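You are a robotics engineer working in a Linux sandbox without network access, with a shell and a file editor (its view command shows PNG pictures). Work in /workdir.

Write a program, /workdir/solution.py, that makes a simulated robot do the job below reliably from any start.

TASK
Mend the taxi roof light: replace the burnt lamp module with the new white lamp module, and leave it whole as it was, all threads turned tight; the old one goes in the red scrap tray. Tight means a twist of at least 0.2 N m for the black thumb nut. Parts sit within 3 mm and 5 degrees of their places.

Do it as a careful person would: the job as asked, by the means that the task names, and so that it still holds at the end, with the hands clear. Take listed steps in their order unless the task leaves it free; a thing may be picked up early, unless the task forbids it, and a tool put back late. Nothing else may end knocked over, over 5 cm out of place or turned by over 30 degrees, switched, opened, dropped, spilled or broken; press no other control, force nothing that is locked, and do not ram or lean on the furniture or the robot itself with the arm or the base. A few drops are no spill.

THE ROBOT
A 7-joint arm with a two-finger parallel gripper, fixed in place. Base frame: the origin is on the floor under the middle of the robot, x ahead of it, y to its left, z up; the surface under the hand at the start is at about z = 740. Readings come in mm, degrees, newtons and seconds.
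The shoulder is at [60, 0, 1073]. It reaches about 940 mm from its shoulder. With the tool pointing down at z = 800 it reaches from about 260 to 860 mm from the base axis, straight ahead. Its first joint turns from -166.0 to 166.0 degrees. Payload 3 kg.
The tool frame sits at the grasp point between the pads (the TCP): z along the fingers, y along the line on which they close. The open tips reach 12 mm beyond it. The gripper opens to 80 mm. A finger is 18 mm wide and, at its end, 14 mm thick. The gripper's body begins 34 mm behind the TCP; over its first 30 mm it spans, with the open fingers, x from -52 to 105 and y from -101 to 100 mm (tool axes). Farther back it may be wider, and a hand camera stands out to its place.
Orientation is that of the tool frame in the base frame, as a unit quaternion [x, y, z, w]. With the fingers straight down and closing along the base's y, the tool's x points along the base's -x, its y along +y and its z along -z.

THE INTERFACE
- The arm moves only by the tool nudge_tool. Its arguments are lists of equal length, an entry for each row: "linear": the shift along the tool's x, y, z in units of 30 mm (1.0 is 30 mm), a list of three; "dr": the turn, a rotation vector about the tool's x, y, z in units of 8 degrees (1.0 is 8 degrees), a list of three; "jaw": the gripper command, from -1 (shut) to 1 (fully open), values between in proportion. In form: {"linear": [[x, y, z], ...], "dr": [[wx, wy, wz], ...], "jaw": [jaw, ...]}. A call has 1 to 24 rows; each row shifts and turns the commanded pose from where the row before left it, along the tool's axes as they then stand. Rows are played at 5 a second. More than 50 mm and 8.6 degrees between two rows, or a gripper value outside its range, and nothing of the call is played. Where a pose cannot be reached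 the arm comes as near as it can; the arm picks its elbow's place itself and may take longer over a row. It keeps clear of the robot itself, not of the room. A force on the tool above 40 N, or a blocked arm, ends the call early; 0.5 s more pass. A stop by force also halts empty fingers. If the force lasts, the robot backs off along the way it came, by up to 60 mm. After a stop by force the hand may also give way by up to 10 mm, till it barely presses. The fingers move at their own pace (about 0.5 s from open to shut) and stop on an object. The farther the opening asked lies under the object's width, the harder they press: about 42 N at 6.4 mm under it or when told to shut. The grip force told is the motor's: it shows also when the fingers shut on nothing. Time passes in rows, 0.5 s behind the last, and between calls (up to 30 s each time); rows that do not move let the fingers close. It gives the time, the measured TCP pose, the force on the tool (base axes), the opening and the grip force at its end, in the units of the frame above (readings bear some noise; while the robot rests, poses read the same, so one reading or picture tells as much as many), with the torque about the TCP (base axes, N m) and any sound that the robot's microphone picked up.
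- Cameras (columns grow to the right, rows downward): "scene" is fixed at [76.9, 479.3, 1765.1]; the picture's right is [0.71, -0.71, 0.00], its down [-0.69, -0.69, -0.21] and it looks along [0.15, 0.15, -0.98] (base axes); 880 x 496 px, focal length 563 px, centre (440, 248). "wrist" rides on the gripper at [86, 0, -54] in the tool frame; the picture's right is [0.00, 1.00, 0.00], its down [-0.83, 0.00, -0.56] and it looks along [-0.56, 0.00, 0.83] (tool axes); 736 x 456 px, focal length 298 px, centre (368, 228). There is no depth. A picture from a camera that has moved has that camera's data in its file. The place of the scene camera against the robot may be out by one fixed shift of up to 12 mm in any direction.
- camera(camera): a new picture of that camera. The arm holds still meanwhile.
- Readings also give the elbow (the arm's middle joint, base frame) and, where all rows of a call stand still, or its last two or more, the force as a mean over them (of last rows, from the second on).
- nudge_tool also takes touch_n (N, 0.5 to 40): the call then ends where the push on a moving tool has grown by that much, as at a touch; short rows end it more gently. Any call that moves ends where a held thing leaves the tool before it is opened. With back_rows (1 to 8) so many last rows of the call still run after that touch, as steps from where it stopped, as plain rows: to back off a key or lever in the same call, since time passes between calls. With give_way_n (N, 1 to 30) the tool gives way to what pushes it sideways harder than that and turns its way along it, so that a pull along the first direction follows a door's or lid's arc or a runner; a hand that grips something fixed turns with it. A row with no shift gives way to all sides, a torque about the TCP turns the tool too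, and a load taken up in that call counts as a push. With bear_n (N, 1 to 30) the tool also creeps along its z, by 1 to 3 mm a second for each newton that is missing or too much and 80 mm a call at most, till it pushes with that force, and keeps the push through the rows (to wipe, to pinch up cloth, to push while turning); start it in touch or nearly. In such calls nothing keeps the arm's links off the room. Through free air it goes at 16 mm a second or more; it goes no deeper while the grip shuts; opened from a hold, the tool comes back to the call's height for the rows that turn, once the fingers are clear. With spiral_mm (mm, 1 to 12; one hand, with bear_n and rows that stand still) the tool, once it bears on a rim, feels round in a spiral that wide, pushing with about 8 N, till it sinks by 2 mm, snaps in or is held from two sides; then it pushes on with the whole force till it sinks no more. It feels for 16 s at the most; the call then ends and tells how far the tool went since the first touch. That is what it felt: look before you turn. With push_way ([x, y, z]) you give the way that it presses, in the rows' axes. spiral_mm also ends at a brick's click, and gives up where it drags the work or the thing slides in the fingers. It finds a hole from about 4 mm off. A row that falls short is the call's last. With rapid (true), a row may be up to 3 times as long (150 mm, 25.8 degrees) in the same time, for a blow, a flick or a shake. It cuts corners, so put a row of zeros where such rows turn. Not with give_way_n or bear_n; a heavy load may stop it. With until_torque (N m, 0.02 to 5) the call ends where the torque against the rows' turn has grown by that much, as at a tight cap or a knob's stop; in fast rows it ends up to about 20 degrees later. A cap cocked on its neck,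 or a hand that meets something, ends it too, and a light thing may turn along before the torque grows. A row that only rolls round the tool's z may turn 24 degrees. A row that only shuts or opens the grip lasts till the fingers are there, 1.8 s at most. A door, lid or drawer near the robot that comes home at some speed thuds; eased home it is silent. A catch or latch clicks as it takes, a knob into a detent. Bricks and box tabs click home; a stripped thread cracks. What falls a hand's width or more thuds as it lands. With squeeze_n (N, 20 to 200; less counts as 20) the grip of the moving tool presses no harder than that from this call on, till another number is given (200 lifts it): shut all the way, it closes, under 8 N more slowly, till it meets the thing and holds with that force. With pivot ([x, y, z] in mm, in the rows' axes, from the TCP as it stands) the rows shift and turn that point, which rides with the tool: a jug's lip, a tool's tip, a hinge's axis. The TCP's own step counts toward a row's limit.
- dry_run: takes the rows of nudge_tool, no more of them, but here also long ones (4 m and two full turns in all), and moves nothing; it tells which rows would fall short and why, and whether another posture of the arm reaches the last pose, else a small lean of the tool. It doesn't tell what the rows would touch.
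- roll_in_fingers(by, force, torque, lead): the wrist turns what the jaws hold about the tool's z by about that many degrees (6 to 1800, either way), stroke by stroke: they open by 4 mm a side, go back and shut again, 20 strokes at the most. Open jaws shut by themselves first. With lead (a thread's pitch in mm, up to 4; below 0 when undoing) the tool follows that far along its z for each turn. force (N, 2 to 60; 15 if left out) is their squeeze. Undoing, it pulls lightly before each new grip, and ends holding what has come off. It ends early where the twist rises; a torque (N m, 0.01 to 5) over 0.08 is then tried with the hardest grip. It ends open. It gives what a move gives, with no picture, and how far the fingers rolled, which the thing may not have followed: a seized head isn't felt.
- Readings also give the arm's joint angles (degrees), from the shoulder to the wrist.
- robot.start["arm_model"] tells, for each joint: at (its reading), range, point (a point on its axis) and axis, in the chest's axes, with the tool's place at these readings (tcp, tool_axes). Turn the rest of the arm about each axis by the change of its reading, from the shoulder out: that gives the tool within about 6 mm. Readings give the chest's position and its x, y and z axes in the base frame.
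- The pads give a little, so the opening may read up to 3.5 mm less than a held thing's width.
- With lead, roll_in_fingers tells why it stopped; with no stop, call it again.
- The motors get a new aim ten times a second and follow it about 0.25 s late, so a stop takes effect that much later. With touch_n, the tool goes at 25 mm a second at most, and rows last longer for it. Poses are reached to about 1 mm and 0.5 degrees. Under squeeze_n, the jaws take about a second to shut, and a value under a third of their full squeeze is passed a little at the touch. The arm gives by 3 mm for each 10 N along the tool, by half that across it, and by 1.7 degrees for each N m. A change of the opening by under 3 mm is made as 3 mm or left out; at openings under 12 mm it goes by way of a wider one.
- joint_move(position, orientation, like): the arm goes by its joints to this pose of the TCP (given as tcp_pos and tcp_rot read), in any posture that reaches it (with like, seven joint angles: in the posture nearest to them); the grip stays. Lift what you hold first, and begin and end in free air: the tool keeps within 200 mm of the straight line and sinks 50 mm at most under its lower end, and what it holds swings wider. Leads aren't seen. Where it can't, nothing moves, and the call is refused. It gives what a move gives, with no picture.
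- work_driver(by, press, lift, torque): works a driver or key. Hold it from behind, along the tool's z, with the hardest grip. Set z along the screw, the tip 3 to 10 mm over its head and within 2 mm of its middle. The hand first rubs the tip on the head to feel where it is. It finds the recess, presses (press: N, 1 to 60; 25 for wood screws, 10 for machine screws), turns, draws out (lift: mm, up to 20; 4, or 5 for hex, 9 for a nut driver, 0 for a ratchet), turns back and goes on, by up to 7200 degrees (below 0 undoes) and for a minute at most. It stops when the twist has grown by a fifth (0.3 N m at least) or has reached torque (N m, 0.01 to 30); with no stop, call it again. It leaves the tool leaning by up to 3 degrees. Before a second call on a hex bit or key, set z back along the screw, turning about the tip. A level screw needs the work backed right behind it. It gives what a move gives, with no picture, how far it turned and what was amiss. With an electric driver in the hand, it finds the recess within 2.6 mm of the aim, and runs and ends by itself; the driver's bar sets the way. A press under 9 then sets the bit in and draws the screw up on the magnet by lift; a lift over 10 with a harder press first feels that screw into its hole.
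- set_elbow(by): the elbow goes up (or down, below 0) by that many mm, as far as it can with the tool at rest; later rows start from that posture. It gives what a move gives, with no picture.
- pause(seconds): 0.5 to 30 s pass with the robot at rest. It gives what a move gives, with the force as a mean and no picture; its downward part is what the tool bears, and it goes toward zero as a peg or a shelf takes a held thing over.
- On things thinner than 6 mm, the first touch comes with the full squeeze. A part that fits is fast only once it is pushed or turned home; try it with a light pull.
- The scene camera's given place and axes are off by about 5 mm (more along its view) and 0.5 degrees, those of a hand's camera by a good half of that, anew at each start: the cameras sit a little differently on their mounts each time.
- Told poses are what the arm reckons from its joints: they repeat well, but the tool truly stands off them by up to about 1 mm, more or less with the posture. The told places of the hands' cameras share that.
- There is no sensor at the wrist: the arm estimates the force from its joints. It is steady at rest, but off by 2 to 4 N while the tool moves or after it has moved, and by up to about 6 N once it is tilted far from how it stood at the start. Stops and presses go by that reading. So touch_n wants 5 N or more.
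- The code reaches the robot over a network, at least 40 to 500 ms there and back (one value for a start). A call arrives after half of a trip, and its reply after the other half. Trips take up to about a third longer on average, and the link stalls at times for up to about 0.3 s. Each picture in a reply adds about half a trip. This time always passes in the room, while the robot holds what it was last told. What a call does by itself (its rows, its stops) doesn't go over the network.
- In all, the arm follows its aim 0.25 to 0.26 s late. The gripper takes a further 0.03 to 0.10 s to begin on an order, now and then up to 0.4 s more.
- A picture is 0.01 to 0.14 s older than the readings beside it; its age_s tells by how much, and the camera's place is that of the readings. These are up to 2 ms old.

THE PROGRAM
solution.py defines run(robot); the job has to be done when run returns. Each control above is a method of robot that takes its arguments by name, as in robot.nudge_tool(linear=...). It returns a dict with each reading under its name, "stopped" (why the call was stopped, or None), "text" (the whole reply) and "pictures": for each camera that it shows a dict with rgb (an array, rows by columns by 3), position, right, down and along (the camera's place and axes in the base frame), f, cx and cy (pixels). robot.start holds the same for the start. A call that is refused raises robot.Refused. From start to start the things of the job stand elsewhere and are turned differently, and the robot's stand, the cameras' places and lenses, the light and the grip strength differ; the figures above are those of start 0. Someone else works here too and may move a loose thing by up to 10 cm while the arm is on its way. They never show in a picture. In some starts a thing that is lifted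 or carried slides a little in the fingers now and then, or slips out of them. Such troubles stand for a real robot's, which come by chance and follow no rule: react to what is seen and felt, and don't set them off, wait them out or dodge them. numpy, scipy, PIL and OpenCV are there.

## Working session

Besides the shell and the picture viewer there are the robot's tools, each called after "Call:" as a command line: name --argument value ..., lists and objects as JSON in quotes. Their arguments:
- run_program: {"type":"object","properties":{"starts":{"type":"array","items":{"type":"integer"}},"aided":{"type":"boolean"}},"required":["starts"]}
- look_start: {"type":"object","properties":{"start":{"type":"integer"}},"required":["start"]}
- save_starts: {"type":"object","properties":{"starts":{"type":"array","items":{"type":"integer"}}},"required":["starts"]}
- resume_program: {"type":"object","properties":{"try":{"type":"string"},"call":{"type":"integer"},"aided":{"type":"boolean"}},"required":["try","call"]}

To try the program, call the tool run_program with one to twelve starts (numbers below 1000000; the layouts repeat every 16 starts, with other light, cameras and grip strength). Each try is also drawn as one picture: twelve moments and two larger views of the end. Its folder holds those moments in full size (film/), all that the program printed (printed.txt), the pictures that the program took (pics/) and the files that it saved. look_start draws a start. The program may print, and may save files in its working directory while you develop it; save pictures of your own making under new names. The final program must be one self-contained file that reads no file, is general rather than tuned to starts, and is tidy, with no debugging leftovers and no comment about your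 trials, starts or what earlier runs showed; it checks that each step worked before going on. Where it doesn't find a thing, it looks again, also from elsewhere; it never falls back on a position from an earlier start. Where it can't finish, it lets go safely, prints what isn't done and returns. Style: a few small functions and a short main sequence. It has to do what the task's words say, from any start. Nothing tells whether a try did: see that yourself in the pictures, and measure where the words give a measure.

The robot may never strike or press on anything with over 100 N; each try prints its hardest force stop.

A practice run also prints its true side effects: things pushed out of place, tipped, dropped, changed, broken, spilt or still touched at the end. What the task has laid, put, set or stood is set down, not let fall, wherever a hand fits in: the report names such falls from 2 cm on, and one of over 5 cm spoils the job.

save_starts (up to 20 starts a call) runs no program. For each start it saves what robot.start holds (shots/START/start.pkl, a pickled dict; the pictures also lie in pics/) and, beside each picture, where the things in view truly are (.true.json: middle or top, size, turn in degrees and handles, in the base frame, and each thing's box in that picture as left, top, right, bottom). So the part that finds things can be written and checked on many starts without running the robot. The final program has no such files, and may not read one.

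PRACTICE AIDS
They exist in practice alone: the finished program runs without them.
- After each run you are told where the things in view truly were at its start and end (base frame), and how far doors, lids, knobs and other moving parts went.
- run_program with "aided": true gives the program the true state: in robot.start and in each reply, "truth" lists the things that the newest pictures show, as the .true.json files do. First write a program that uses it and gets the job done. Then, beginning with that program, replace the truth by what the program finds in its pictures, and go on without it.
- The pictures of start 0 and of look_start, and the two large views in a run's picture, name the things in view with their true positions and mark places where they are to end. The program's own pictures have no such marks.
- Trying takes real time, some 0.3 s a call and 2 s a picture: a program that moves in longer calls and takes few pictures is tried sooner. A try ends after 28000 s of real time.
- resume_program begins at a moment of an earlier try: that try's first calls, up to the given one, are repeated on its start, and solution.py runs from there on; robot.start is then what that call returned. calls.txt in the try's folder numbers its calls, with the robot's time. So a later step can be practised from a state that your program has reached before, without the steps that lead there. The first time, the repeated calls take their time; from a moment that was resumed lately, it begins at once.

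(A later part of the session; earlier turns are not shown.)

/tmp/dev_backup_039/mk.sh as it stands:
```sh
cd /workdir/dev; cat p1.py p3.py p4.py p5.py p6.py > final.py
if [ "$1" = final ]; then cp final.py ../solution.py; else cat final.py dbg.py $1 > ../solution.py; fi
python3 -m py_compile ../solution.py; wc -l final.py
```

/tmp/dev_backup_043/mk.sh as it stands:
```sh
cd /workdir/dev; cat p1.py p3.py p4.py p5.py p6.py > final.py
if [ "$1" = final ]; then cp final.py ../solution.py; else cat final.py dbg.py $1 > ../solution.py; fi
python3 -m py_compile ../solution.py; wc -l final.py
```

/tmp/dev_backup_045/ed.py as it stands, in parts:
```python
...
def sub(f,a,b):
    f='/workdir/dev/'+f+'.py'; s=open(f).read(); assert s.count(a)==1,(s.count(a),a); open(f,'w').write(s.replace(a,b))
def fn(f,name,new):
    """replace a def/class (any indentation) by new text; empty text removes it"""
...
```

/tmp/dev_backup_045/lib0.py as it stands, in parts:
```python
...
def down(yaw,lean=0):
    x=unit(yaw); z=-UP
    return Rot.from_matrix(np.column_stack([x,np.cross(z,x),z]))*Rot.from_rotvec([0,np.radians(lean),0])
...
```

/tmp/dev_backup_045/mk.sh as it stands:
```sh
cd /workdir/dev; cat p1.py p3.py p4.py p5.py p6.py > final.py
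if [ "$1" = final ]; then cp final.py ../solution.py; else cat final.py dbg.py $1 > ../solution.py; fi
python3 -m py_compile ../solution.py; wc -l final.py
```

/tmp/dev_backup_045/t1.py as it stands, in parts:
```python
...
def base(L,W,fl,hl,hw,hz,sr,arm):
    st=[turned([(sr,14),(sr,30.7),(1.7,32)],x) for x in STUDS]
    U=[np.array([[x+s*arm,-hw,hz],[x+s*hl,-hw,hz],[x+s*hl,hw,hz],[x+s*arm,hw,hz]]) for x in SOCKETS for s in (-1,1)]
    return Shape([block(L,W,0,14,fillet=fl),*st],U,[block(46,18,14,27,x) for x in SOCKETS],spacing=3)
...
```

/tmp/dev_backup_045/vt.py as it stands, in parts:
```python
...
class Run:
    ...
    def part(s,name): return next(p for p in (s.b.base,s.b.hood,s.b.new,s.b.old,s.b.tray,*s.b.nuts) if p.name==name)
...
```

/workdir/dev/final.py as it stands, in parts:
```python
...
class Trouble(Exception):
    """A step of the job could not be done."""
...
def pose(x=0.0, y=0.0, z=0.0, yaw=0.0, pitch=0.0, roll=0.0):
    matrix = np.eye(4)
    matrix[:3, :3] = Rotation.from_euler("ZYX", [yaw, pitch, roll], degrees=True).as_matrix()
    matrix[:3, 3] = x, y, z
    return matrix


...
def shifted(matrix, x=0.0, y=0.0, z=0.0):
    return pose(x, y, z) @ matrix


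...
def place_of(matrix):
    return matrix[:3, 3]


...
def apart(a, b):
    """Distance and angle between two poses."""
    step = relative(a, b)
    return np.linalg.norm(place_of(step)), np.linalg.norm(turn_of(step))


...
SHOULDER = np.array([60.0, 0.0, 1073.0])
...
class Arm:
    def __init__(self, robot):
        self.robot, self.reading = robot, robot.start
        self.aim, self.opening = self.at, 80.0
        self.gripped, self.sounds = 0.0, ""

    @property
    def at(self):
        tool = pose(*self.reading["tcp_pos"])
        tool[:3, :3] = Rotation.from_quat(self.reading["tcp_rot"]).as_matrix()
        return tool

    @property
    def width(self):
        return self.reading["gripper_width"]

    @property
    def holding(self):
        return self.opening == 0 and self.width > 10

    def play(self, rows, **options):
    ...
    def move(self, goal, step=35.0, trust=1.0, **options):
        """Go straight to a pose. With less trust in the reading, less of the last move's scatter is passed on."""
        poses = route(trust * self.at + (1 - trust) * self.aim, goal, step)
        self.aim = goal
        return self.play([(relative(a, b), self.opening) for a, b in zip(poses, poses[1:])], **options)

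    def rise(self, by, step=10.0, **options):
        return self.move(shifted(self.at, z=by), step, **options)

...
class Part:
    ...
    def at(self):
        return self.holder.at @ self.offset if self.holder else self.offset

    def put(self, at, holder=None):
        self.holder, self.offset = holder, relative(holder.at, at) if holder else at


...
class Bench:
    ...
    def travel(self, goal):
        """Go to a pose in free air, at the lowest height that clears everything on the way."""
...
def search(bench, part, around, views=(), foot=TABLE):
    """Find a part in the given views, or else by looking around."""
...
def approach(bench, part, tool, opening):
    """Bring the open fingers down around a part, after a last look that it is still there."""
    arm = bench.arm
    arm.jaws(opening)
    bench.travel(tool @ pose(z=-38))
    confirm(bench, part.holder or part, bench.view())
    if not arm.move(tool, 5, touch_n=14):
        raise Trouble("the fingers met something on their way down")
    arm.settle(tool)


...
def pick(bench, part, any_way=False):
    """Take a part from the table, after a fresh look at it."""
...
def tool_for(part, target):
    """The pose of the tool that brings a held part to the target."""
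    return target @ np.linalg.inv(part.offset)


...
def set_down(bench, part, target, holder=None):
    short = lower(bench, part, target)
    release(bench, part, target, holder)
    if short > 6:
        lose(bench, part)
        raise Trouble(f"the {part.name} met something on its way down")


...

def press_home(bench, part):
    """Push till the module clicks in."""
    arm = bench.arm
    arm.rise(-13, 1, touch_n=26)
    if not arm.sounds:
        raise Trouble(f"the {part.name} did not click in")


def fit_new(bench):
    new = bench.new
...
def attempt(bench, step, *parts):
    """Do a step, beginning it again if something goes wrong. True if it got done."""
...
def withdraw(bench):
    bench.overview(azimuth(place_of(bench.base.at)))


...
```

Call:
resume_program --try "048_start429" --call 327 --aided true

```text
start 429: the program ran to its end; ended at 630 s after 0 calls; force stops 0; side effects: taxi module is still touched; picture: runs/051_start429/film.png
truly, at the start (base frame, mm): roof light base middle [294.0, 689.0, 756.0], turned -4.0 degrees; yellow taxi hood middle [294.0, 689.0, 789.0], turned -4.0 degrees; white lamp module middle [181.0, 840.0, 747.0], turned -81.0 degrees; black thumb nut middle [156.0, 699.0, 767.0], turned -4.0 degrees; black thumb nut middle [432.0, 679.0, 767.0], turned -4.0 degrees; red scrap tray top [533.0, 576.0, 744.0], turned 162.0 degrees
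truly, at the end (base frame, mm): roof light base middle [293.0, 673.0, 756.0], turned -4.0 degrees; yellow taxi hood middle [316.0, 516.0, 775.0], turned -15.0 degrees; white lamp module middle [230.0, 678.0, 762.0], turned -4.0 degrees; white lamp module middle [293.0, 673.0, 763.0], turned -4.0 degrees; white lamp module middle [357.0, 668.0, 762.0], turned -4.0 degrees; black thumb nut middle [73.0, 720.0, 748.0], turned -95.0 degrees; burnt lamp module middle [535.0, 575.0, 751.0], turned -108.0 degrees; red scrap tray top [534.0, 576.0, 744.0], turned 162.0 degrees; red scrap tray middle [534.0, 576.0, 757.0], turned 162.0 degrees; roof light leaflet middle [638.0, 867.0, 873.0], turned -45.0 degrees
clock: 629.8 | tcp_pos: [293.8, 672.7, 771.8] | tcp_rot: [0.999, -0.035, -0.005, 0.004] | ft_force: [-2.1, -0.8, 0.4] | wrist_torque: [-0.03, -0.13, 0.15] | gripper_width: 17.1 | grip_force: 36.0 | joint angles: [50.1, 56.7, 26.2, 82.5, -29.0, 48.2, -90.2] | elbow: [226.9, 257.1, 1184.9] | joints allow a turn about the tool's z of: [240.0, -130.0] | chest position: [0.2, -0.1, 1073.1] | chest axes: [[1.0, 0.0, 0.0], [0.0, 1.0, 0.0], [0.0, 0.0, 1.0]] | stopped in row 7: the force on the tool changed by as much as was asked; the commanded pose now lies on the row's line, as far along as the tool got
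{'stopped': "stopped in row 7: the force on the tool changed by as much as was asked; the commanded pose now lies on the row's line, as far along as the tool got", 'clock': 629.8, 'tcp_pos': [293.8, 672.7, 771.8], 'tcp_rot': [0.999, -0.035, -0.005, 0.004], 'ft_force': [-2.1, -0.8, 0.4], 'wrist_torque': [-0.03, -0.13, 0.15], 'gripper_width': 17.1, 'grip_force': 36.0, 'joint angles': [50.1, 56.7, 26.2, 82.5, -29.0, 48.2, -90.2], "joints allow a turn about the tool's z of": [240.0, -130.0], 'stopped in row 7': "the force on the tool changed by as much as was asked; the commanded pose now lies on the row's line, as far along as the tool got"}
```

Call:
resume_program --try "048_start434" --call 228 --aided true

```text
start 434: the program ran to its end; ended at 581 s after 0 calls; force stops 2, the hardest at 49 N; side effects: taxi burnt is still touched; picture: runs/052_start434/film.png
truly, at the start (base frame, mm): roof light base middle [168.0, 688.0, 756.0], turned 9.0 degrees; yellow taxi hood middle [168.0, 688.0, 789.0], turned 9.0 degrees; white lamp module middle [79.0, 823.0, 747.0], turned 55.0 degrees; black thumb nut middle [31.0, 666.0, 767.0], turned 9.0 degrees; black thumb nut middle [304.0, 710.0, 767.0], turned 9.0 degrees; red scrap tray top [455.0, 541.0, 744.0], turned 170.0 degrees; red arrow face middle [578.0, 288.0, 758.0], turned 45.0 degrees; red scrap tray middle [455.0, 541.0, 757.0], turned 170.0 degrees
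truly, at the end (base frame, mm): roof light base middle [169.0, 687.0, 756.0], turned 9.0 degrees; yellow taxi hood middle [192.0, 603.0, 775.0], turned 8.0 degrees; white lamp module middle [106.0, 677.0, 762.0], turned 9.0 degrees; white lamp module middle [79.0, 823.0, 747.0], turned 55.0 degrees; white lamp module middle [232.0, 698.0, 762.0], turned 9.0 degrees; black thumb nut middle [-46.0, 690.0, 748.0], turned -63.0 degrees; black thumb nut middle [375.0, 661.0, 748.0], turned 122.0 degrees; burnt lamp module middle [169.0, 687.0, 765.0], turned 9.0 degrees; red scrap tray top [455.0, 541.0, 744.0], turned 170.0 degrees; red scrap tray middle [455.0, 541.0, 757.0], turned 170.0 degrees; roof light leaflet middle [515.0, 844.0, 873.0], turned -46.0 degrees
clock: 580.7 | tcp_pos: [168.7, 686.9, 777.3] | tcp_rot: [0.997, 0.082, 0.0, -0.008] | ft_force: [-1.9, 0.0, -1.4] | wrist_torque: [0.07, -0.15, 0.07] | gripper_width: 17.2 | grip_force: 38.7 | joint angles: [54.6, 54.8, 31.6, 88.9, -36.2, 45.9, -88.6] | elbow: [198.0, 269.0, 1197.9] | joints allow a turn about the tool's z of: [250.0, -130.0] | chest position: [-0.1, -0.3, 1073.0] | chest axes: [[1.0, 0.0, 0.0], [0.0, 1.0, 0.0], [0.0, 0.0, 1.0]] | stops so far: 2, the hardest at 49 N | stopped in row 5: the force on the tool passed its limit at 49 N (the readings are from after the stop); the commanded pose is now the measured one
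{'stopped': 'stopped in row 5: the force on the tool passed its limit at 49 N (the readings are from after the stop); the commanded pose is now the measured one', 'clock': 580.7, 'tcp_pos': [168.7, 686.9, 777.3], 'tcp_rot': [0.997, 0.082, 0.0, -0.008], 'ft_force': [-1.9, 0.0, -1.4], 'wrist_torque': [0.07, -0.15, 0.07], 'gripper_width': 17.2, 'grip_force': 38.7, 'joint angles': [54.6, 54.8, 31.6, 88.9, -36.2, 45.9, -88.6], "joints allow a turn about the tool's z of": [250.0, -130.0], 'stops so far': '2, the hardest at 49 N', 'stopped in row 5': 'the force on the tool passed its limit at 49 N (the readings are from after the stop); the commanded pose is now the measured one'}
```

```bash
cd /workdir; cat > solution.py <<'E'
def run(robot):
    print({k:v for k,v in robot.start.items() if k in('stopped','heard','tcp_pos','ft_force','gripper_width','wrist_torque','stops so far')})
E
sed -n 1,220p runs/048_start434/calls.txt | awk '{printf "%s:%.1f%s ", $1, $2-p, substr($4,1,1); p=$2}'; echo; grep -h "passed its limit" runs/0[2-4]*/log.txt | wc -l; grep -B2 "passed its limit" runs/0[34]*/log.txt | cut -c1-200 | tail -60
```

```text
1:0.2c 2:3.8n 3:0.4c 4:0.6c 5:3.1n 6:0.4c 7:0.6c 8:3.6n 9:0.4c 10:0.7c 11:2.8n 12:0.3c 13:3.0n 14:1.3n 15:0.4c 16:4.6n 17:0.5c 18:2.9n 19:0.4c 20:1.3n 21:1.9n 22:0.4c 23:2.7n 24:0.4c 25:3.7n 26:0.4c 27:2.7n 28:0.5c 29:1.5n 30:3.6n 31:0.4c 32:0.6c 33:4.0n 34:1.1n 35:0.4c 36:2.7n 37:0.4c 38:2.0n 39:2.5n 40:1.4n 41:0.5c 42:2.8n 43:1.1n 44:1.1n 45:1.1n 46:1.1n 47:1.1n 48:1.5n 49:8.5n 50:1.1n 51:8.0n 52:1.1n 53:8.5n 54:1.1n 55:8.5n 56:1.1n 57:8.5n 58:1.1n 59:7.9n 60:1.1n 61:8.4n 62:1.1n 63:8.5n 64:1.1n 65:8.5n 66:1.1n 67:8.9n 68:1.1n 69:8.5n 70:1.2n 71:7.9n 72:1.2n 73:8.3n 74:1.0n 75:8.4n 76:1.0n 77:8.7n 78:1.2n 79:8.5n 80:1.1n 81:7.9n 82:2.0n 83:1.2n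 84:1.6n 85:1.5n 86:6.4n 87:2.1n 88:1.9n 89:0.5c 90:1.9n 91:1.1n 92:1.1n 93:1.1n 94:1.7n 95:1.7n 96:1.9n 97:1.7n 98:3.9n 99:0.4c 100:0.6c 101:4.1n 102:1.4n 103:0.3c 104:2.8n 105:0.4c 106:1.7n 107:1.1n 108:1.5n 109:0.4c 110:2.8n 111:1.1n 112:1.2n 113:1.1n 114:1.3n 115:1.1n 116:1.6n 117:9.1n 118:1.0n 119:8.6n 120:1.1n 121:8.3n 122:1.1n 123:8.7n 124:1.1n 125:8.6n 126:1.0n 127:8.5n 128:1.1n 129:8.1n 130:1.1n 131:8.1n 132:1.1n 133:8.1n 134:1.2n 135:8.5n 136:1.1n 137:8.1n 138:1.1n 139:8.2n 140:1.1n 141:8.5n 142:1.1n 143:7.9n 144:1.1n 145:8.1n 146:1.1n 147:8.1n 148:2.0n 149:1.3n 150:1.5n 151:1.5n 152:7.3n 153:1.2n 154:0.5c 155:1.8n 156:1.2n 157:1.0n 158:1.2n 159:1.7n 160:1.3n 161:1.9n 162:1.7n 163:3.3n 164:0.5c 165:0.6c 166:4.1n 167:1.2n 168:0.4c 169:2.7n 170:1.1n 171:0.4c 172:1.6n 173:1.7n 174:1.3n 175:0.4c 176:2.8n 177:1.1n 178:1.1n 179:1.2n 180:1.1n 181:1.2n 182:1.8n 183:1.9n 184:4.9n 185:6.5n 186:1.9n 187:0.4c 188:1.7n 189:1.1n 190:1.2n 191:1.0n 192:1.7n 193:1.7n 194:1.9n 195:1.3n 196:2.5n 197:0.4c 198:2.7n 199:0.4c 200:1.4n 201:3.7n 202:0.4c 203:0.6c 204:4.2n 205:1.2n 206:0.4c 207:2.7n 208:0.4c 209:4.0n 210:1.3n 211:0.4c 212:2.0n 213:3.7n 214:0.4c 215:2.7n 216:0.4c 217:1.6n 218:1.7n 219:1.5n 220:0.4c 
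46
```

Call:
resume_program --try "048_start434" --call 227 --aided true

```text
start 434: the program ran to its end; ended at 579 s after 0 calls; force stops 1, the hardest at 40 N; side effects: taxi burnt is still touched; taxi hood is still touched; picture: runs/053_start434/film.png
truly, at the start (base frame, mm): roof light base middle [168.0, 688.0, 756.0], turned 9.0 degrees; yellow taxi hood middle [168.0, 688.0, 789.0], turned 9.0 degrees; white lamp module middle [79.0, 823.0, 747.0], turned 55.0 degrees; black thumb nut middle [31.0, 666.0, 767.0], turned 9.0 degrees; black thumb nut middle [304.0, 710.0, 767.0], turned 9.0 degrees; red scrap tray top [455.0, 541.0, 744.0], turned 170.0 degrees; red arrow face middle [578.0, 288.0, 758.0], turned 45.0 degrees; red scrap tray middle [455.0, 541.0, 757.0], turned 170.0 degrees
truly, at the end (base frame, mm): roof light base middle [169.0, 688.0, 756.0], turned 9.0 degrees; yellow taxi hood middle [192.0, 605.0, 775.0], turned 8.0 degrees; white lamp module middle [105.0, 678.0, 762.0], turned 9.0 degrees; white lamp module middle [79.0, 823.0, 747.0], turned 55.0 degrees; white lamp module middle [232.0, 699.0, 762.0], turned 9.0 degrees; black thumb nut middle [-46.0, 690.0, 748.0], turned -63.0 degrees; black thumb nut middle [375.0, 661.0, 748.0], turned 122.0 degrees; burnt lamp module middle [169.0, 688.0, 762.0], turned 9.0 degrees; red scrap tray top [455.0, 541.0, 744.0], turned 170.0 degrees; red scrap tray middle [455.0, 541.0, 757.0], turned 170.0 degrees; roof light leaflet middle [515.0, 844.0, 873.0], turned -46.0 degrees
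{'stopped': None, 'tcp_pos': [168.4, 688.7, 774.5], 'ft_force': [-1.9, 1.2, 33.1], 'wrist_torque': [-2.5, -0.11, 0.06], 'gripper_width': 17.2, 'heard': 'pop', 'stops so far': '1, the hardest at 40 N'}
```

Call:
resume_program --try "048_start429" --call 329 --aided true

```text
start 429: the program ran to its end; ended at 635 s after 0 calls; force stops 0; side effects: taxi module is still touched; picture: runs/054_start429/film.png
truly, at the start (base frame, mm): roof light base middle [294.0, 689.0, 756.0], turned -4.0 degrees; yellow taxi hood middle [294.0, 689.0, 789.0], turned -4.0 degrees; white lamp module middle [181.0, 840.0, 747.0], turned -81.0 degrees; black thumb nut middle [156.0, 699.0, 767.0], turned -4.0 degrees; black thumb nut middle [432.0, 679.0, 767.0], turned -4.0 degrees; red scrap tray top [533.0, 576.0, 744.0], turned 162.0 degrees
truly, at the end (base frame, mm): roof light base middle [293.0, 673.0, 756.0], turned -4.0 degrees; yellow taxi hood middle [316.0, 516.0, 775.0], turned -15.0 degrees; white lamp module middle [230.0, 678.0, 762.0], turned -4.0 degrees; white lamp module middle [293.0, 672.0, 775.0], turned -4.0 degrees; white lamp module middle [357.0, 668.0, 762.0], turned -4.0 degrees; black thumb nut middle [73.0, 720.0, 748.0], turned -95.0 degrees; burnt lamp module middle [535.0, 575.0, 751.0], turned -108.0 degrees; red scrap tray top [534.0, 576.0, 744.0], turned 162.0 degrees; red scrap tray middle [534.0, 576.0, 757.0], turned 162.0 degrees; roof light leaflet middle [638.0, 867.0, 873.0], turned -45.0 degrees
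{'stopped': None, 'tcp_pos': [293.5, 672.4, 783.9], 'ft_force': [-0.7, -0.8, 0.4], 'wrist_torque': [0.03, -0.12, 0.26], 'gripper_width': 17.1}
```

```bash
cd /workdir; grep -h -A2 "  press_home" runs/0[2-4]*/log.txt | grep -o "stopped in row [0-9]*\|= press_home" | sort | uniq -c | sort -k5n; grep -h -B1 -A2 "  press_home" runs/0[2-4]*/log.txt | grep "= press_home" | grep -o "F \[.*\]" | awk -F'[],]' '{print int($3/5)*5}' | sort -n | uniq -c; grep -h "did not click" runs/*/printed.txt | wc -l; sed -n 376,460p runs/048_start429/calls.txt | awk '{printf "%s:%.1f%s ", $1, $2-p, substr($4,1,1); p=$2}'; echo; grep -c "passed its limit" runs/0*/log.txt | grep -v ":0"
```

```text
     38 = press_home
      6 stopped in row 13
     24 stopped in row 14
     24 0
      5 5
      2 20
      4 25
      3 30
3
376:698.3c 377:1.6n 378:0.7n 379:0.8n 380:0.8n 381:2.2n 382:3.3n 383:2.3n 384:1.0n 385:1.4n 386:1.6n 387:0.0c 388:2.3n 389:0.1c 390:2.4n 391:0.8n 392:0.0c 393:2.3n 394:0.1c 395:1.0n 396:1.4n 397:1.0n 398:0.1c 399:2.2n 400:0.8n 401:0.8n 402:0.7n 403:0.8n 404:0.8n 405:1.5n 406:1.6n 407:1.4n 408:7.0n 409:0.7n 410:0.1c 411:0.9n 412:0.7n 413:0.8n 414:0.8n 415:4.4n 416:1.8n 417:1.6n 418:0.9n 419:1.6n 420:0.1c 421:2.2n 422:0.1c 423:2.8n 424:1.1n 425:0.1c 426:1.0n 427:0.8n 428:0.8n 429:0.1c 430:2.2n 431:0.8n 432:0.7n 433:0.8n 434:0.8n 435:0.8n 436:1.5n 437:1.6n 438:1.2n 439:2.0n 440:0.1c 441:1.7n 442:0.8n 443:0.7n 444:0.8n 445:2.6n 446:1.8n 447:1.5n 448:1.2n 449:0.9n 450:0.1c 451:2.3n 452:0.0c 453:1.2n 454:2.2n 455:1.2n 456:0.0c 457:2.3n 458:0.8n 459:1.1n 460:7.6n 
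runs/018_start53/log.txt:3
runs/020_start48/log.txt:1
runs/022_start32/log.txt:2
runs/022_start33/log.txt:2
runs/022_start35/log.txt:2
runs/022_start36/log.txt:14
runs/022_start39/log.txt:3
runs/022_start40/log.txt:2
runs/022_start42/log.txt:1
runs/022_start45/log.txt:2
runs/022_start46/log.txt:1
runs/022_start53/log.txt:2
runs/023_start34/log.txt:1
runs/023_start35/log.txt:3
runs/023_start37/log.txt:3
runs/023_start39/log.txt:1
runs/023_start42/log.txt:1
runs/023_start46/log.txt:1
runs/024_start37/log.txt:1
runs/024_start42/log.txt:1
runs/024_start47/log.txt:2
```

Call:
resume_program --try "048_start429" --call 382 --aided true

```text
start 429: the program ran to its end; ended at 708 s after 0 calls; force stops 0; side effects: taxi module is still touched; picture: runs/055_start429/film.png
truly, at the start (base frame, mm): roof light base middle [294.0, 689.0, 756.0], turned -4.0 degrees; yellow taxi hood middle [294.0, 689.0, 789.0], turned -4.0 degrees; white lamp module middle [181.0, 840.0, 747.0], turned -81.0 degrees; black thumb nut middle [156.0, 699.0, 767.0], turned -4.0 degrees; black thumb nut middle [432.0, 679.0, 767.0], turned -4.0 degrees; red scrap tray top [533.0, 576.0, 744.0], turned 162.0 degrees
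truly, at the end (base frame, mm): roof light base middle [293.0, 673.0, 756.0], turned -4.0 degrees; yellow taxi hood middle [316.0, 516.0, 775.0], turned -15.0 degrees; white lamp module middle [230.0, 678.0, 762.0], turned -4.0 degrees; white lamp module middle [293.0, 673.0, 762.0], turned -4.0 degrees; white lamp module middle [357.0, 668.0, 762.0], turned -4.0 degrees; black thumb nut middle [73.0, 720.0, 748.0], turned -95.0 degrees; burnt lamp module middle [535.0, 575.0, 751.0], turned -108.0 degrees; red scrap tray top [534.0, 576.0, 744.0], turned 162.0 degrees; red scrap tray middle [534.0, 576.0, 757.0], turned 162.0 degrees; roof light leaflet middle [638.0, 867.0, 873.0], turned -45.0 degrees
{'stopped': None, 'tcp_pos': [293.4, 673.0, 769.3], 'ft_force': [-5.5, -13.1, 30.2], 'wrist_torque': [-0.22, 0.22, 0.16], 'gripper_width': 17.1, 'heard': 'snap'}
```

Call:
resume_program --try "048_start431" --call 384 --aided true

```text
start 431: the program ran to its end; ended at 777 s after 0 calls; force stops 1, the hardest at 49 N; side effects: taxi nut is still touched; picture: runs/056_start431/film.png
truly, at the start (base frame, mm): roof light base middle [682.0, 231.0, 756.0], turned -94.0 degrees; yellow taxi hood middle [682.0, 231.0, 789.0], turned -94.0 degrees; white lamp module middle [768.0, 206.0, 747.0], turned 73.0 degrees; black thumb nut middle [690.0, 369.0, 767.0], turned -94.0 degrees; black thumb nut middle [673.0, 94.0, 767.0], turned -94.0 degrees; red scrap tray top [685.0, -89.0, 744.0], turned -91.0 degrees; red scrap tray middle [685.0, -89.0, 757.0], turned -91.0 degrees
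truly, at the end (base frame, mm): roof light base middle [682.0, 231.0, 756.0], turned -94.0 degrees; yellow taxi hood middle [682.0, 230.0, 789.0], turned -94.0 degrees; white lamp module middle [686.0, 295.0, 762.0], turned -94.0 degrees; black thumb nut middle [614.0, 31.0, 748.0], turned -58.0 degrees; burnt lamp module middle [686.0, -88.0, 751.0], turned 179.0 degrees; red scrap tray top [685.0, -89.0, 744.0], turned -91.0 degrees; roof light leaflet middle [977.0, 252.0, 873.0], turned -93.0 degrees
{'stopped': "stopped in row 7: the force on the tool changed by as much as was asked; the commanded pose now lies on the row's line, as far along as the tool got", 'tcp_pos': [690.7, 369.5, 787.6], 'ft_force': [-2.5, -2.1, -1.6], 'wrist_torque': [0.15, -0.2, 0.05], 'gripper_width': 27.0, 'stops so far': '1, the hardest at 49 N'}
```

Call:
resume_program --try "048_start429" --call 383 --aided true

```text
start 429: the program ran to its end; ended at 710 s after 0 calls; force stops 0; side effects: none; picture: runs/057_start429/film.png
truly, at the start (base frame, mm): roof light base middle [294.0, 689.0, 756.0], turned -4.0 degrees; yellow taxi hood middle [294.0, 689.0, 789.0], turned -4.0 degrees; white lamp module middle [181.0, 840.0, 747.0], turned -81.0 degrees; black thumb nut middle [156.0, 699.0, 767.0], turned -4.0 degrees; black thumb nut middle [432.0, 679.0, 767.0], turned -4.0 degrees; red scrap tray top [533.0, 576.0, 744.0], turned 162.0 degrees
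truly, at the end (base frame, mm): roof light base middle [293.0, 673.0, 756.0], turned -4.0 degrees; yellow taxi hood middle [316.0, 516.0, 775.0], turned -15.0 degrees; white lamp module middle [230.0, 678.0, 762.0], turned -4.0 degrees; white lamp module middle [293.0, 673.0, 762.0], turned -4.0 degrees; white lamp module middle [357.0, 668.0, 762.0], turned -4.0 degrees; black thumb nut middle [73.0, 720.0, 748.0], turned -95.0 degrees; burnt lamp module middle [535.0, 575.0, 751.0], turned -108.0 degrees; red scrap tray top [534.0, 576.0, 744.0], turned 162.0 degrees; red scrap tray middle [534.0, 576.0, 757.0], turned 162.0 degrees; roof light leaflet middle [638.0, 867.0, 873.0], turned -45.0 degrees
{'stopped': None, 'tcp_pos': [293.3, 672.9, 769.2], 'ft_force': [-1.2, 0.5, 0.9], 'wrist_torque': [-0.03, -0.1, 0.17], 'gripper_width': 31.0}
```

```bash
cd /workdir; sed -n 1,384p runs/048_start431/calls.txt | awk '{printf "%s:%.1f%s ", $1, $2-p, substr($4,1,1); p=$2}'; echo; grep -n "joint_move\|\* " runs/049_start431/log.txt | grep -v "changed by as much" | cut -c1-200; grep -c joint runs/049_start431/calls.txt
```

```text
1:0.2c 2:3.2n 3:0.3c 4:0.5c 5:2.9n 6:0.3c 7:0.5c 8:3.2n 9:1.1n 10:0.2c 11:0.5c 12:2.9n 13:0.3c 14:2.8n 15:1.2n 16:0.3c 17:4.3n 18:0.4c 19:2.7n 20:0.3c 21:1.2n 22:3.3n 23:1.7n 24:0.3c 25:2.6n 26:0.3c 27:3.6n 28:0.3c 29:2.5n 30:0.3c 31:1.3n 32:2.6n 33:0.3c 34:0.4c 35:2.9n 36:0.9n 37:0.4c 38:2.5n 39:0.3c 40:1.6n 41:2.4n 42:1.4n 43:0.3c 44:2.6n 45:1.0n 46:1.0n 47:1.0n 48:1.1n 49:1.0n 50:1.4n 51:8.4n 52:1.0n 53:8.3n 54:1.0n 55:8.4n 56:1.0n 57:8.8n 58:1.0n 59:8.0n 60:1.0n 61:8.2n 62:1.0n 63:8.1n 64:1.0n 65:8.2n 66:1.0n 67:7.8n 68:1.0n 69:7.8n 70:1.0n 71:7.4n 72:1.0n 73:8.0n 74:0.9n 75:8.6n 76:1.0n 77:8.6n 78:1.0n 79:8.2n 80:1.0n 81:9.0n 82:0.9n 83:8.4n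 84:1.8n 85:1.2n 86:1.4n 87:1.4n 88:9.6n 89:1.2n 90:0.3c 91:1.6n 92:1.0n 93:1.0n 94:1.0n 95:1.6n 96:1.6n 97:1.9n 98:1.6n 99:3.2n 100:0.2c 101:0.5c 102:2.9n 103:1.0n 104:0.3c 105:2.5n 106:0.3c 107:1.4n 108:1.1n 109:1.4n 110:0.3c 111:2.6n 112:1.0n 113:1.0n 114:1.1n 115:1.0n 116:1.0n 117:1.4n 118:8.7n 119:1.0n 120:8.4n 121:1.0n 122:8.5n 123:0.9n 124:8.0n 125:1.0n 126:8.1n 127:1.0n 128:8.4n 129:1.1n 130:8.5n 131:1.0n 132:8.4n 133:1.0n 134:8.2n 135:0.9n 136:8.3n 137:0.9n 138:8.4n 139:1.0n 140:8.6n 141:1.0n 142:7.6n 143:1.0n 144:8.0n 145:1.0n 146:7.8n 147:1.8n 148:1.3n 149:1.3n 150:1.5n 151:8.0n 152:2.2n 153:1.2n 154:0.3c 155:1.6n 156:1.0n 157:1.0n 158:1.0n 159:1.6n 160:1.6n 161:1.8n 162:1.7n 163:3.0n 164:0.3c 165:0.4c 166:3.1n 167:1.0n 168:0.3c 169:2.6n 170:0.3c 171:1.5n 172:1.6n 173:1.2n 174:0.2c 175:2.7n 176:0.9n 177:1.1n 178:1.6n 179:1.8n 180:8.0n 181:6.5n 182:2.1n 183:0.3c 184:1.5n 185:1.0n 186:1.0n 187:1.0n 188:1.6n 189:1.4n 190:1.8n 191:1.2n 192:2.2n 193:0.3c 194:2.5n 195:0.3c 196:1.4n 197:2.6n 198:0.3c 199:0.4c 200:3.1n 201:1.1n 202:0.3c 203:2.6n 204:0.3c 205:3.3n 206:1.2n 207:0.3c 208:1.7n 209:4.3n 210:1.8n 211:0.3c 212:2.6n 213:0.3c 214:1.8n 215:1.7n 216:1.4n 217:0.3c 218:2.6n 219:1.0n 220:1.1n 221:1.0n 222:1.0n 223:1.2n 224:1.2n 225:1.8n 226:1.0n 227:5.4n 228:0.3c 229:2.8n 230:1.0n 231:1.0n 232:1.0n 233:1.6n 234:1.1n 235:1.8n 236:1.6n 237:2.8n 238:0.3c 239:0.5c 240:3.0n 241:1.0n 242:0.3c 243:2.7n 244:0.3c 245:3.8n 246:1.2n 247:0.2c 248:1.3n 249:0.3c 250:1.4n 251:1.1n 252:0.3c 253:2.6n 254:1.0n 255:0.9n 256:1.1n 257:1.0n 258:1.0n 259:1.7n 260:1.8n 261:1.2n 262:1.0n 263:0.3c 264:1.6n 265:1.0n 266:1.0n 267:0.9n 268:1.6n 269:1.6n 270:2.0n 271:1.6n 272:3.4n 273:0.5c 274:3.3n 275:0.3c 276:2.1n 277:2.0n 278:0.2c 279:1.4n 280:1.0n 281:0.3c 282:2.6n 283:1.0n 284:1.0n 285:1.0n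 286:1.0n 287:1.0n 288:1.2n 289:1.8n 290:1.2n 291:2.3n 292:0.3c 293:1.8n 294:1.0n 295:1.0n 296:1.0n 297:2.6n 298:3.6n 299:2.1n 300:1.1n 301:1.8n 302:1.9n 303:0.3c 304:2.6n 305:0.3c 306:2.9n 307:0.3c 308:2.6n 309:0.3c 310:1.5n 311:1.6n 312:1.1n 313:0.3c 314:2.6n 315:1.0n 316:1.0n 317:1.0n 318:1.0n 319:1.1n 320:1.7n 321:1.8n 322:1.5n 323:6.4n 324:0.3c 325:1.2n 326:1.0n 327:1.0n 328:1.0n 329:4.6n 330:1.4n 331:1.8n 332:1.2n 333:2.5n 334:0.3c 335:3.3n 336:1.2n 337:0.3c 338:3.7n 339:1.2n 340:0.3c 341:1.4n 342:1.2n 343:1.0n 344:0.3c 345:1.3n 346:1.8n 347:1.3n 348:1.5n 349:0.3c 350:2.6n 351:1.0n 352:0.3c 353:2.9n 354:1.2n 355:0.3c 356:2.7n 357:2.1n 358:0.3c 359:0.5c 360:2.8j 361:3.1n 362:1.4n 363:0.3c 364:1.4n 365:1.8n 366:1.2n 367:0.3c 368:2.6n 369:1.0n 370:1.0n 371:1.2n 372:1.0n 373:1.0n 374:1.2n 375:1.8n 376:2.0n 377:2.9n 378:1.2n 379:0.4c 380:2.4n 381:1.0n 382:1.1n 383:0.9n 384:2.3n 
118: 230  561.3      * nudge_tool {'heard': 'pop'} [682.5, 232.5, 794.6] F [2.1, -2.1, -4.4] w 17.2
188: 324  691.8       * nudge_tool {'heard': 'snap'} [681.9, 232.1, 769.5] F [1.0, -1.9, -0.2] w 17.0
1
```

View /workdir/runs/048_start431/film.png

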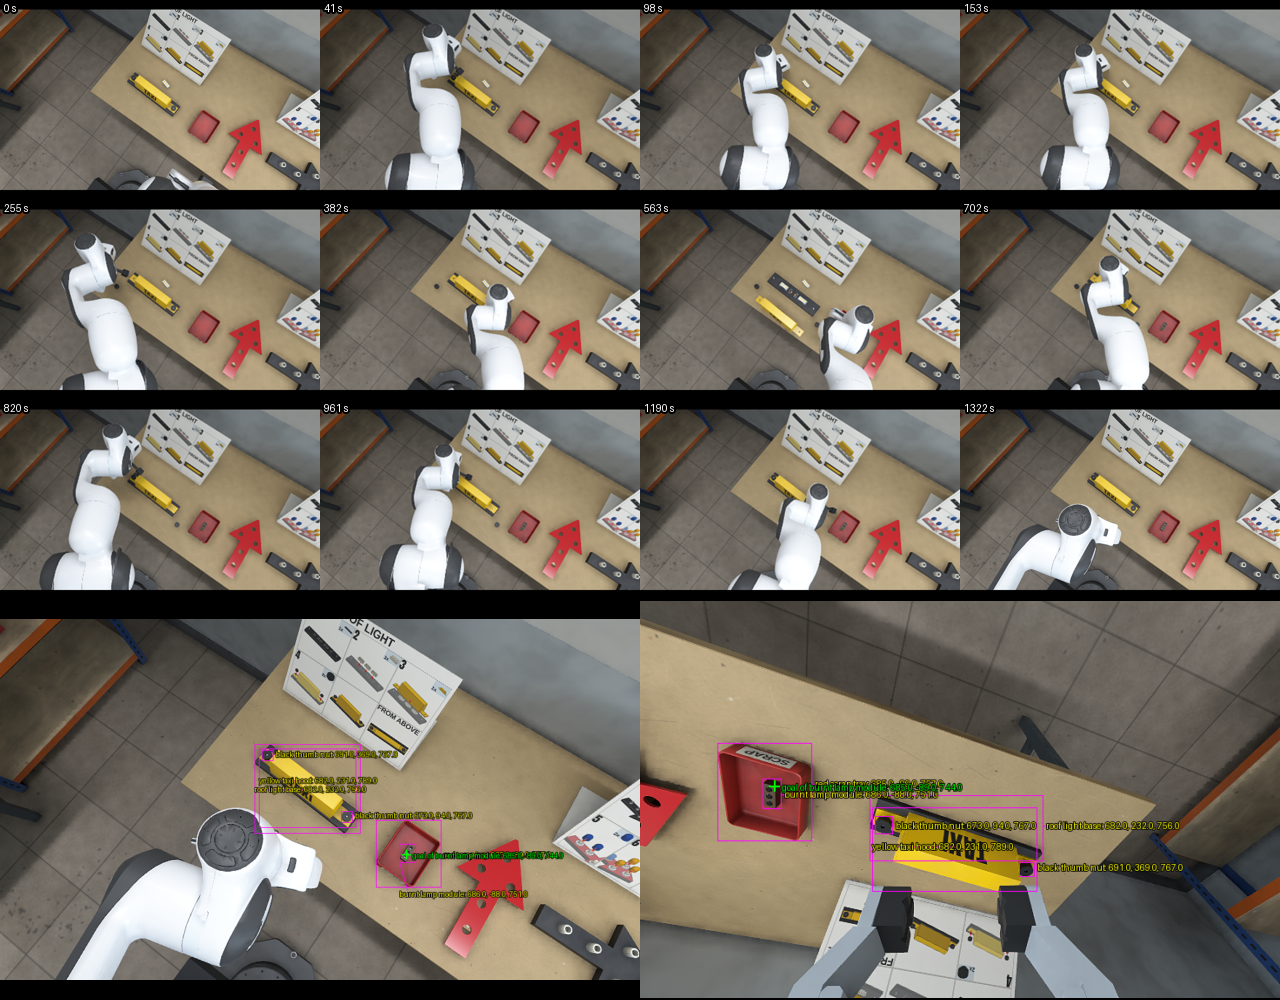

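Call:
resume_program --try "048_start429" --call 384 --aided true

```text
start 429: the program ran to its end; ended at 711 s after 0 calls; force stops 1, the hardest at 58 N; side effects: taxi base is still touched; picture: runs/058_start429/film.png
truly, at the start (base frame, mm): roof light base middle [294.0, 689.0, 756.0], turned -4.0 degrees; yellow taxi hood middle [294.0, 689.0, 789.0], turned -4.0 degrees; white lamp module middle [181.0, 840.0, 747.0], turned -81.0 degrees; black thumb nut middle [156.0, 699.0, 767.0], turned -4.0 degrees; black thumb nut middle [432.0, 679.0, 767.0], turned -4.0 degrees; red scrap tray top [533.0, 576.0, 744.0], turned 162.0 degrees
truly, at the end (base frame, mm): roof light base middle [293.0, 673.0, 756.0], turned -4.0 degrees; yellow taxi hood middle [316.0, 516.0, 775.0], turned -15.0 degrees; white lamp module middle [230.0, 678.0, 762.0], turned -4.0 degrees; white lamp module middle [293.0, 673.0, 762.0], turned -4.0 degrees; white lamp module middle [357.0, 668.0, 762.0], turned -4.0 degrees; black thumb nut middle [73.0, 720.0, 748.0], turned -95.0 degrees; burnt lamp module middle [535.0, 575.0, 751.0], turned -108.0 degrees; red scrap tray top [534.0, 576.0, 744.0], turned 162.0 degrees; red scrap tray middle [534.0, 576.0, 757.0], turned 162.0 degrees; roof light leaflet middle [638.0, 867.0, 873.0], turned -45.0 degrees
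{'stopped': 'stopped in row 3: the force on the tool passed its limit at 58 N (the readings are from after the stop); the commanded pose is now the measured one', 'tcp_pos': [293.8, 673.2, 766.4], 'ft_force': [1.3, 0.0, 1.2], 'wrist_torque': [0.07, -0.07, 0.15], 'gripper_width': 31.0, 'stops so far': '1, the hardest at 58 N'}
```

Call:
resume_program --try "048_start431" --call 300 --aided true

```text
start 431: the program ran to its end; ended at 653 s after 0 calls; force stops 1, the hardest at 49 N; side effects: none; picture: runs/059_start431/film.png
truly, at the start (base frame, mm): roof light base middle [682.0, 231.0, 756.0], turned -94.0 degrees; yellow taxi hood middle [682.0, 231.0, 789.0], turned -94.0 degrees; white lamp module middle [768.0, 206.0, 747.0], turned 73.0 degrees; black thumb nut middle [690.0, 369.0, 767.0], turned -94.0 degrees; black thumb nut middle [673.0, 94.0, 767.0], turned -94.0 degrees; red scrap tray top [685.0, -89.0, 744.0], turned -91.0 degrees; red scrap tray middle [685.0, -89.0, 757.0], turned -91.0 degrees
truly, at the end (base frame, mm): roof light base middle [682.0, 231.0, 756.0], turned -94.0 degrees; yellow taxi hood middle [541.0, 224.0, 775.0], turned -94.0 degrees; white lamp module middle [686.0, 295.0, 762.0], turned -94.0 degrees; white lamp module middle [682.0, 231.0, 762.0], turned 86.0 degrees; white lamp module middle [678.0, 167.0, 762.0], turned -94.0 degrees; black thumb nut middle [600.0, 421.0, 748.0], turned -129.0 degrees; burnt lamp module middle [686.0, -88.0, 751.0], turned 179.0 degrees; red scrap tray top [685.0, -89.0, 744.0], turned -91.0 degrees; roof light leaflet middle [977.0, 252.0, 873.0], turned -93.0 degrees; red scrap tray middle [685.0, -89.0, 757.0], turned -91.0 degrees
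{'stopped': 'stopped in row 2: the force on the tool passed its limit at 49 N (the readings are from after the stop); the commanded pose is now the measured one', 'tcp_pos': [682.4, 232.3, 766.6], 'ft_force': [0.9, -0.6, -3.3], 'wrist_torque': [-0.03, 0.15, -0.13], 'gripper_width': 31.0, 'stops so far': '1, the hardest at 49 N'}
```

```bash
cd /workdir; python3 - <<'E'
import re,glob,collections,numpy as np
H=collections.defaultdict(list)
for f in sorted(glob.glob('runs/0[2-4]?_*/log.txt')):
    L=open(f).read().split('\n'); name=''
    for i,l in enumerate(L):
        m=re.search(r'  shut ([a-z ]+) ([\d.]+) ?(\d*)',l)
        if m: name=m[1]+('/fallen' if m[3] else '')
        m=re.search(r'= shut .* F \[(.*?)\]',l)
        if m:
            F=eval(m[1]); H[name].append(F[2])
            if F[2]>9: print(f,l.strip()[:120],name)
for k,v in H.items(): print(k,len(v),np.percentile(v,[0,5,50,95,100]).round(1))
E
grep -n "settle\|ft_force" dev/p[1-6].py; cat dev/ed.py
```

```text
runs/022_start39/log.txt 159  347.6     = shut  [98.5, 874.9, 756.8] F [6.0, -7.3, 24.9] w 25.9 42.0 cpu0 thumb nut
runs/023_start35/log.txt 640 1740.5     = shut  [327.3, 556.2, 805.6] F [5.0, -2.2, 38.9] w 71.8 39.8 cpu0 hood
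hood 284 [-3.5 -1.6  0.   2.  38.9]
thumb nut 568 [-4.1 -2.   0.1  2.2 24.9]
burnt module 48 [-2.1 -1.5 -0.2  1.7  2.5]
new module 92 [-3.3 -2.3 -0.1  2.2  3.4]
hood/fallen 128 [-2.7 -1.3  0.6  3.5  6.7]
new module/fallen 155 [-2.5 -1.5 -0.2  0.9  2.4]
thumb nut/fallen 141 [-1.8 -1.3 -0.1  1.9  3.4]
burnt module/fallen 10 [-2.3 -2.2 -0.6  0.3  0.3]
dev/p4.py:106:    def settle(self, goal, within=0.25):
dev/p6.py:57:    arm.settle(tool)
dev/p6.py:338:    height, force = arm.at[2, 3], arm.reading["ft_force"][2]
dev/p6.py:340:    if arm.at[2, 3] - height > 3.5 and force - arm.reading["ft_force"][2] < 5:
import re
def sub(f,a,b):
    f='/workdir/dev/'+f+'.py'; s=open(f).read(); assert s.count(a)==1,(s.count(a),a); open(f,'w').write(s.replace(a,b))
def fn(f,name,new):
    """replace a def/class (any indentation) by new text; empty text removes it"""
    f='/workdir/dev/'+f+'.py'; L=open(f).read().split('\n')
    i=[k for k,l in enumerate(L) if re.match(r'\s*(def|class) '+name+r'\b',l)]; assert len(i)==1,(name,i); i=i[0]
    ind=len(L[i])-len(L[i].lstrip()); j=i+1
    while j<len(L) and (not L[j].strip() or len(L[j])-len(L[j].lstrip())>ind): j+=1
    if new.strip():
        while not L[j-1].strip(): j-=1
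    open(f,'w').write('\n'.join(L[:i]+(new.strip('\n').split('\n') if new.strip() else [])+L[j:]))
```

```bash
cd /workdir/dev; python3 - <<'E'
from ed import *
sub('p4','''    @property
    def holding(self):''','''    @property
    def push(self):
        """How hard the hand presses down."""
        return self.reading["ft_force"][2]

    @property
    def holding(self):''')
fn('p4','settle','''
    def settle(self, goal, within=0.25, touch=11.0):
        """Take out what the joints' friction has left of the way to a nearby goal. False if the hand bears on something."""
        for _ in range(5):
            if self.push < touch and max(apart(self.at, goal)) > within:
                self.move(goal, 5)
        return self.push < touch
''')
sub('p6','''    if not arm.move(tool, 5, touch_n=14):
        raise Trouble("the fingers met something on their way down")
    arm.settle(tool)
''','''    if not (arm.move(tool, 5, touch_n=14) and arm.settle(tool)):
        raise Trouble("the hand met something on its way down")
''')
sub('p6','''arm.at[2, 3], arm.reading["ft_force"][2]''','''arm.at[2, 3], arm.push''')
sub('p6','''force - arm.reading["ft_force"][2] < 5''','''force - arm.push < 5''')
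fn('p6','press_home','''
def press_home(bench, part):
    """Push till the module clicks in, harder if it does not. Each push ends by force, which takes the load off again."""
    arm = bench.arm
    for force in (28, 33):
        if not arm.rise(-23, 1, touch_n=max(force - arm.push, 5)) and arm.sounds:
            return
    raise Trouble(f"the {part.name} did not click in")
''')
E
cat > x9.py <<'E'
# practice harness: the hood ends up beside the base without the program knowing
_rng=np.random.default_rng(int(_tm.time()*1e6)%2**31)
_mr=make_room; _when=1+_rng.integers(2)
def make_room(bench):
    _mr(bench); _S['mr']=_S.get('mr',0)+1
    if _S['mr']==_when:
        hood=bench.hood; was=hood.at; d=_rng.uniform(80,112)
        target=min((bench.base.at@pose(y=s*d) for s in (-1,1)),key=lambda t:np.linalg.norm(place_of(t)-SHOULDER))
        pick(bench,hood); bench.travel(shifted(tool_for(hood,target),z=20)); set_down(bench,hood,target)
        withdraw(bench); hood.put(was); print('hood put at',round(d),'before step',_when)
def _run(robot):
    bench=Bench(robot)
    for step in [(survey,), (bring_light_near,), *((remove_nut, nut) for nut in bench.nuts), (remove_hood,),(find_burnt,), (scrap_burnt,), (fit_new,),(refit_hood,),(withdraw,)]: assert attempt(bench,*step)
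    print('done')
E
sh mk.sh x9.py
```

```text
1584 final.py
```

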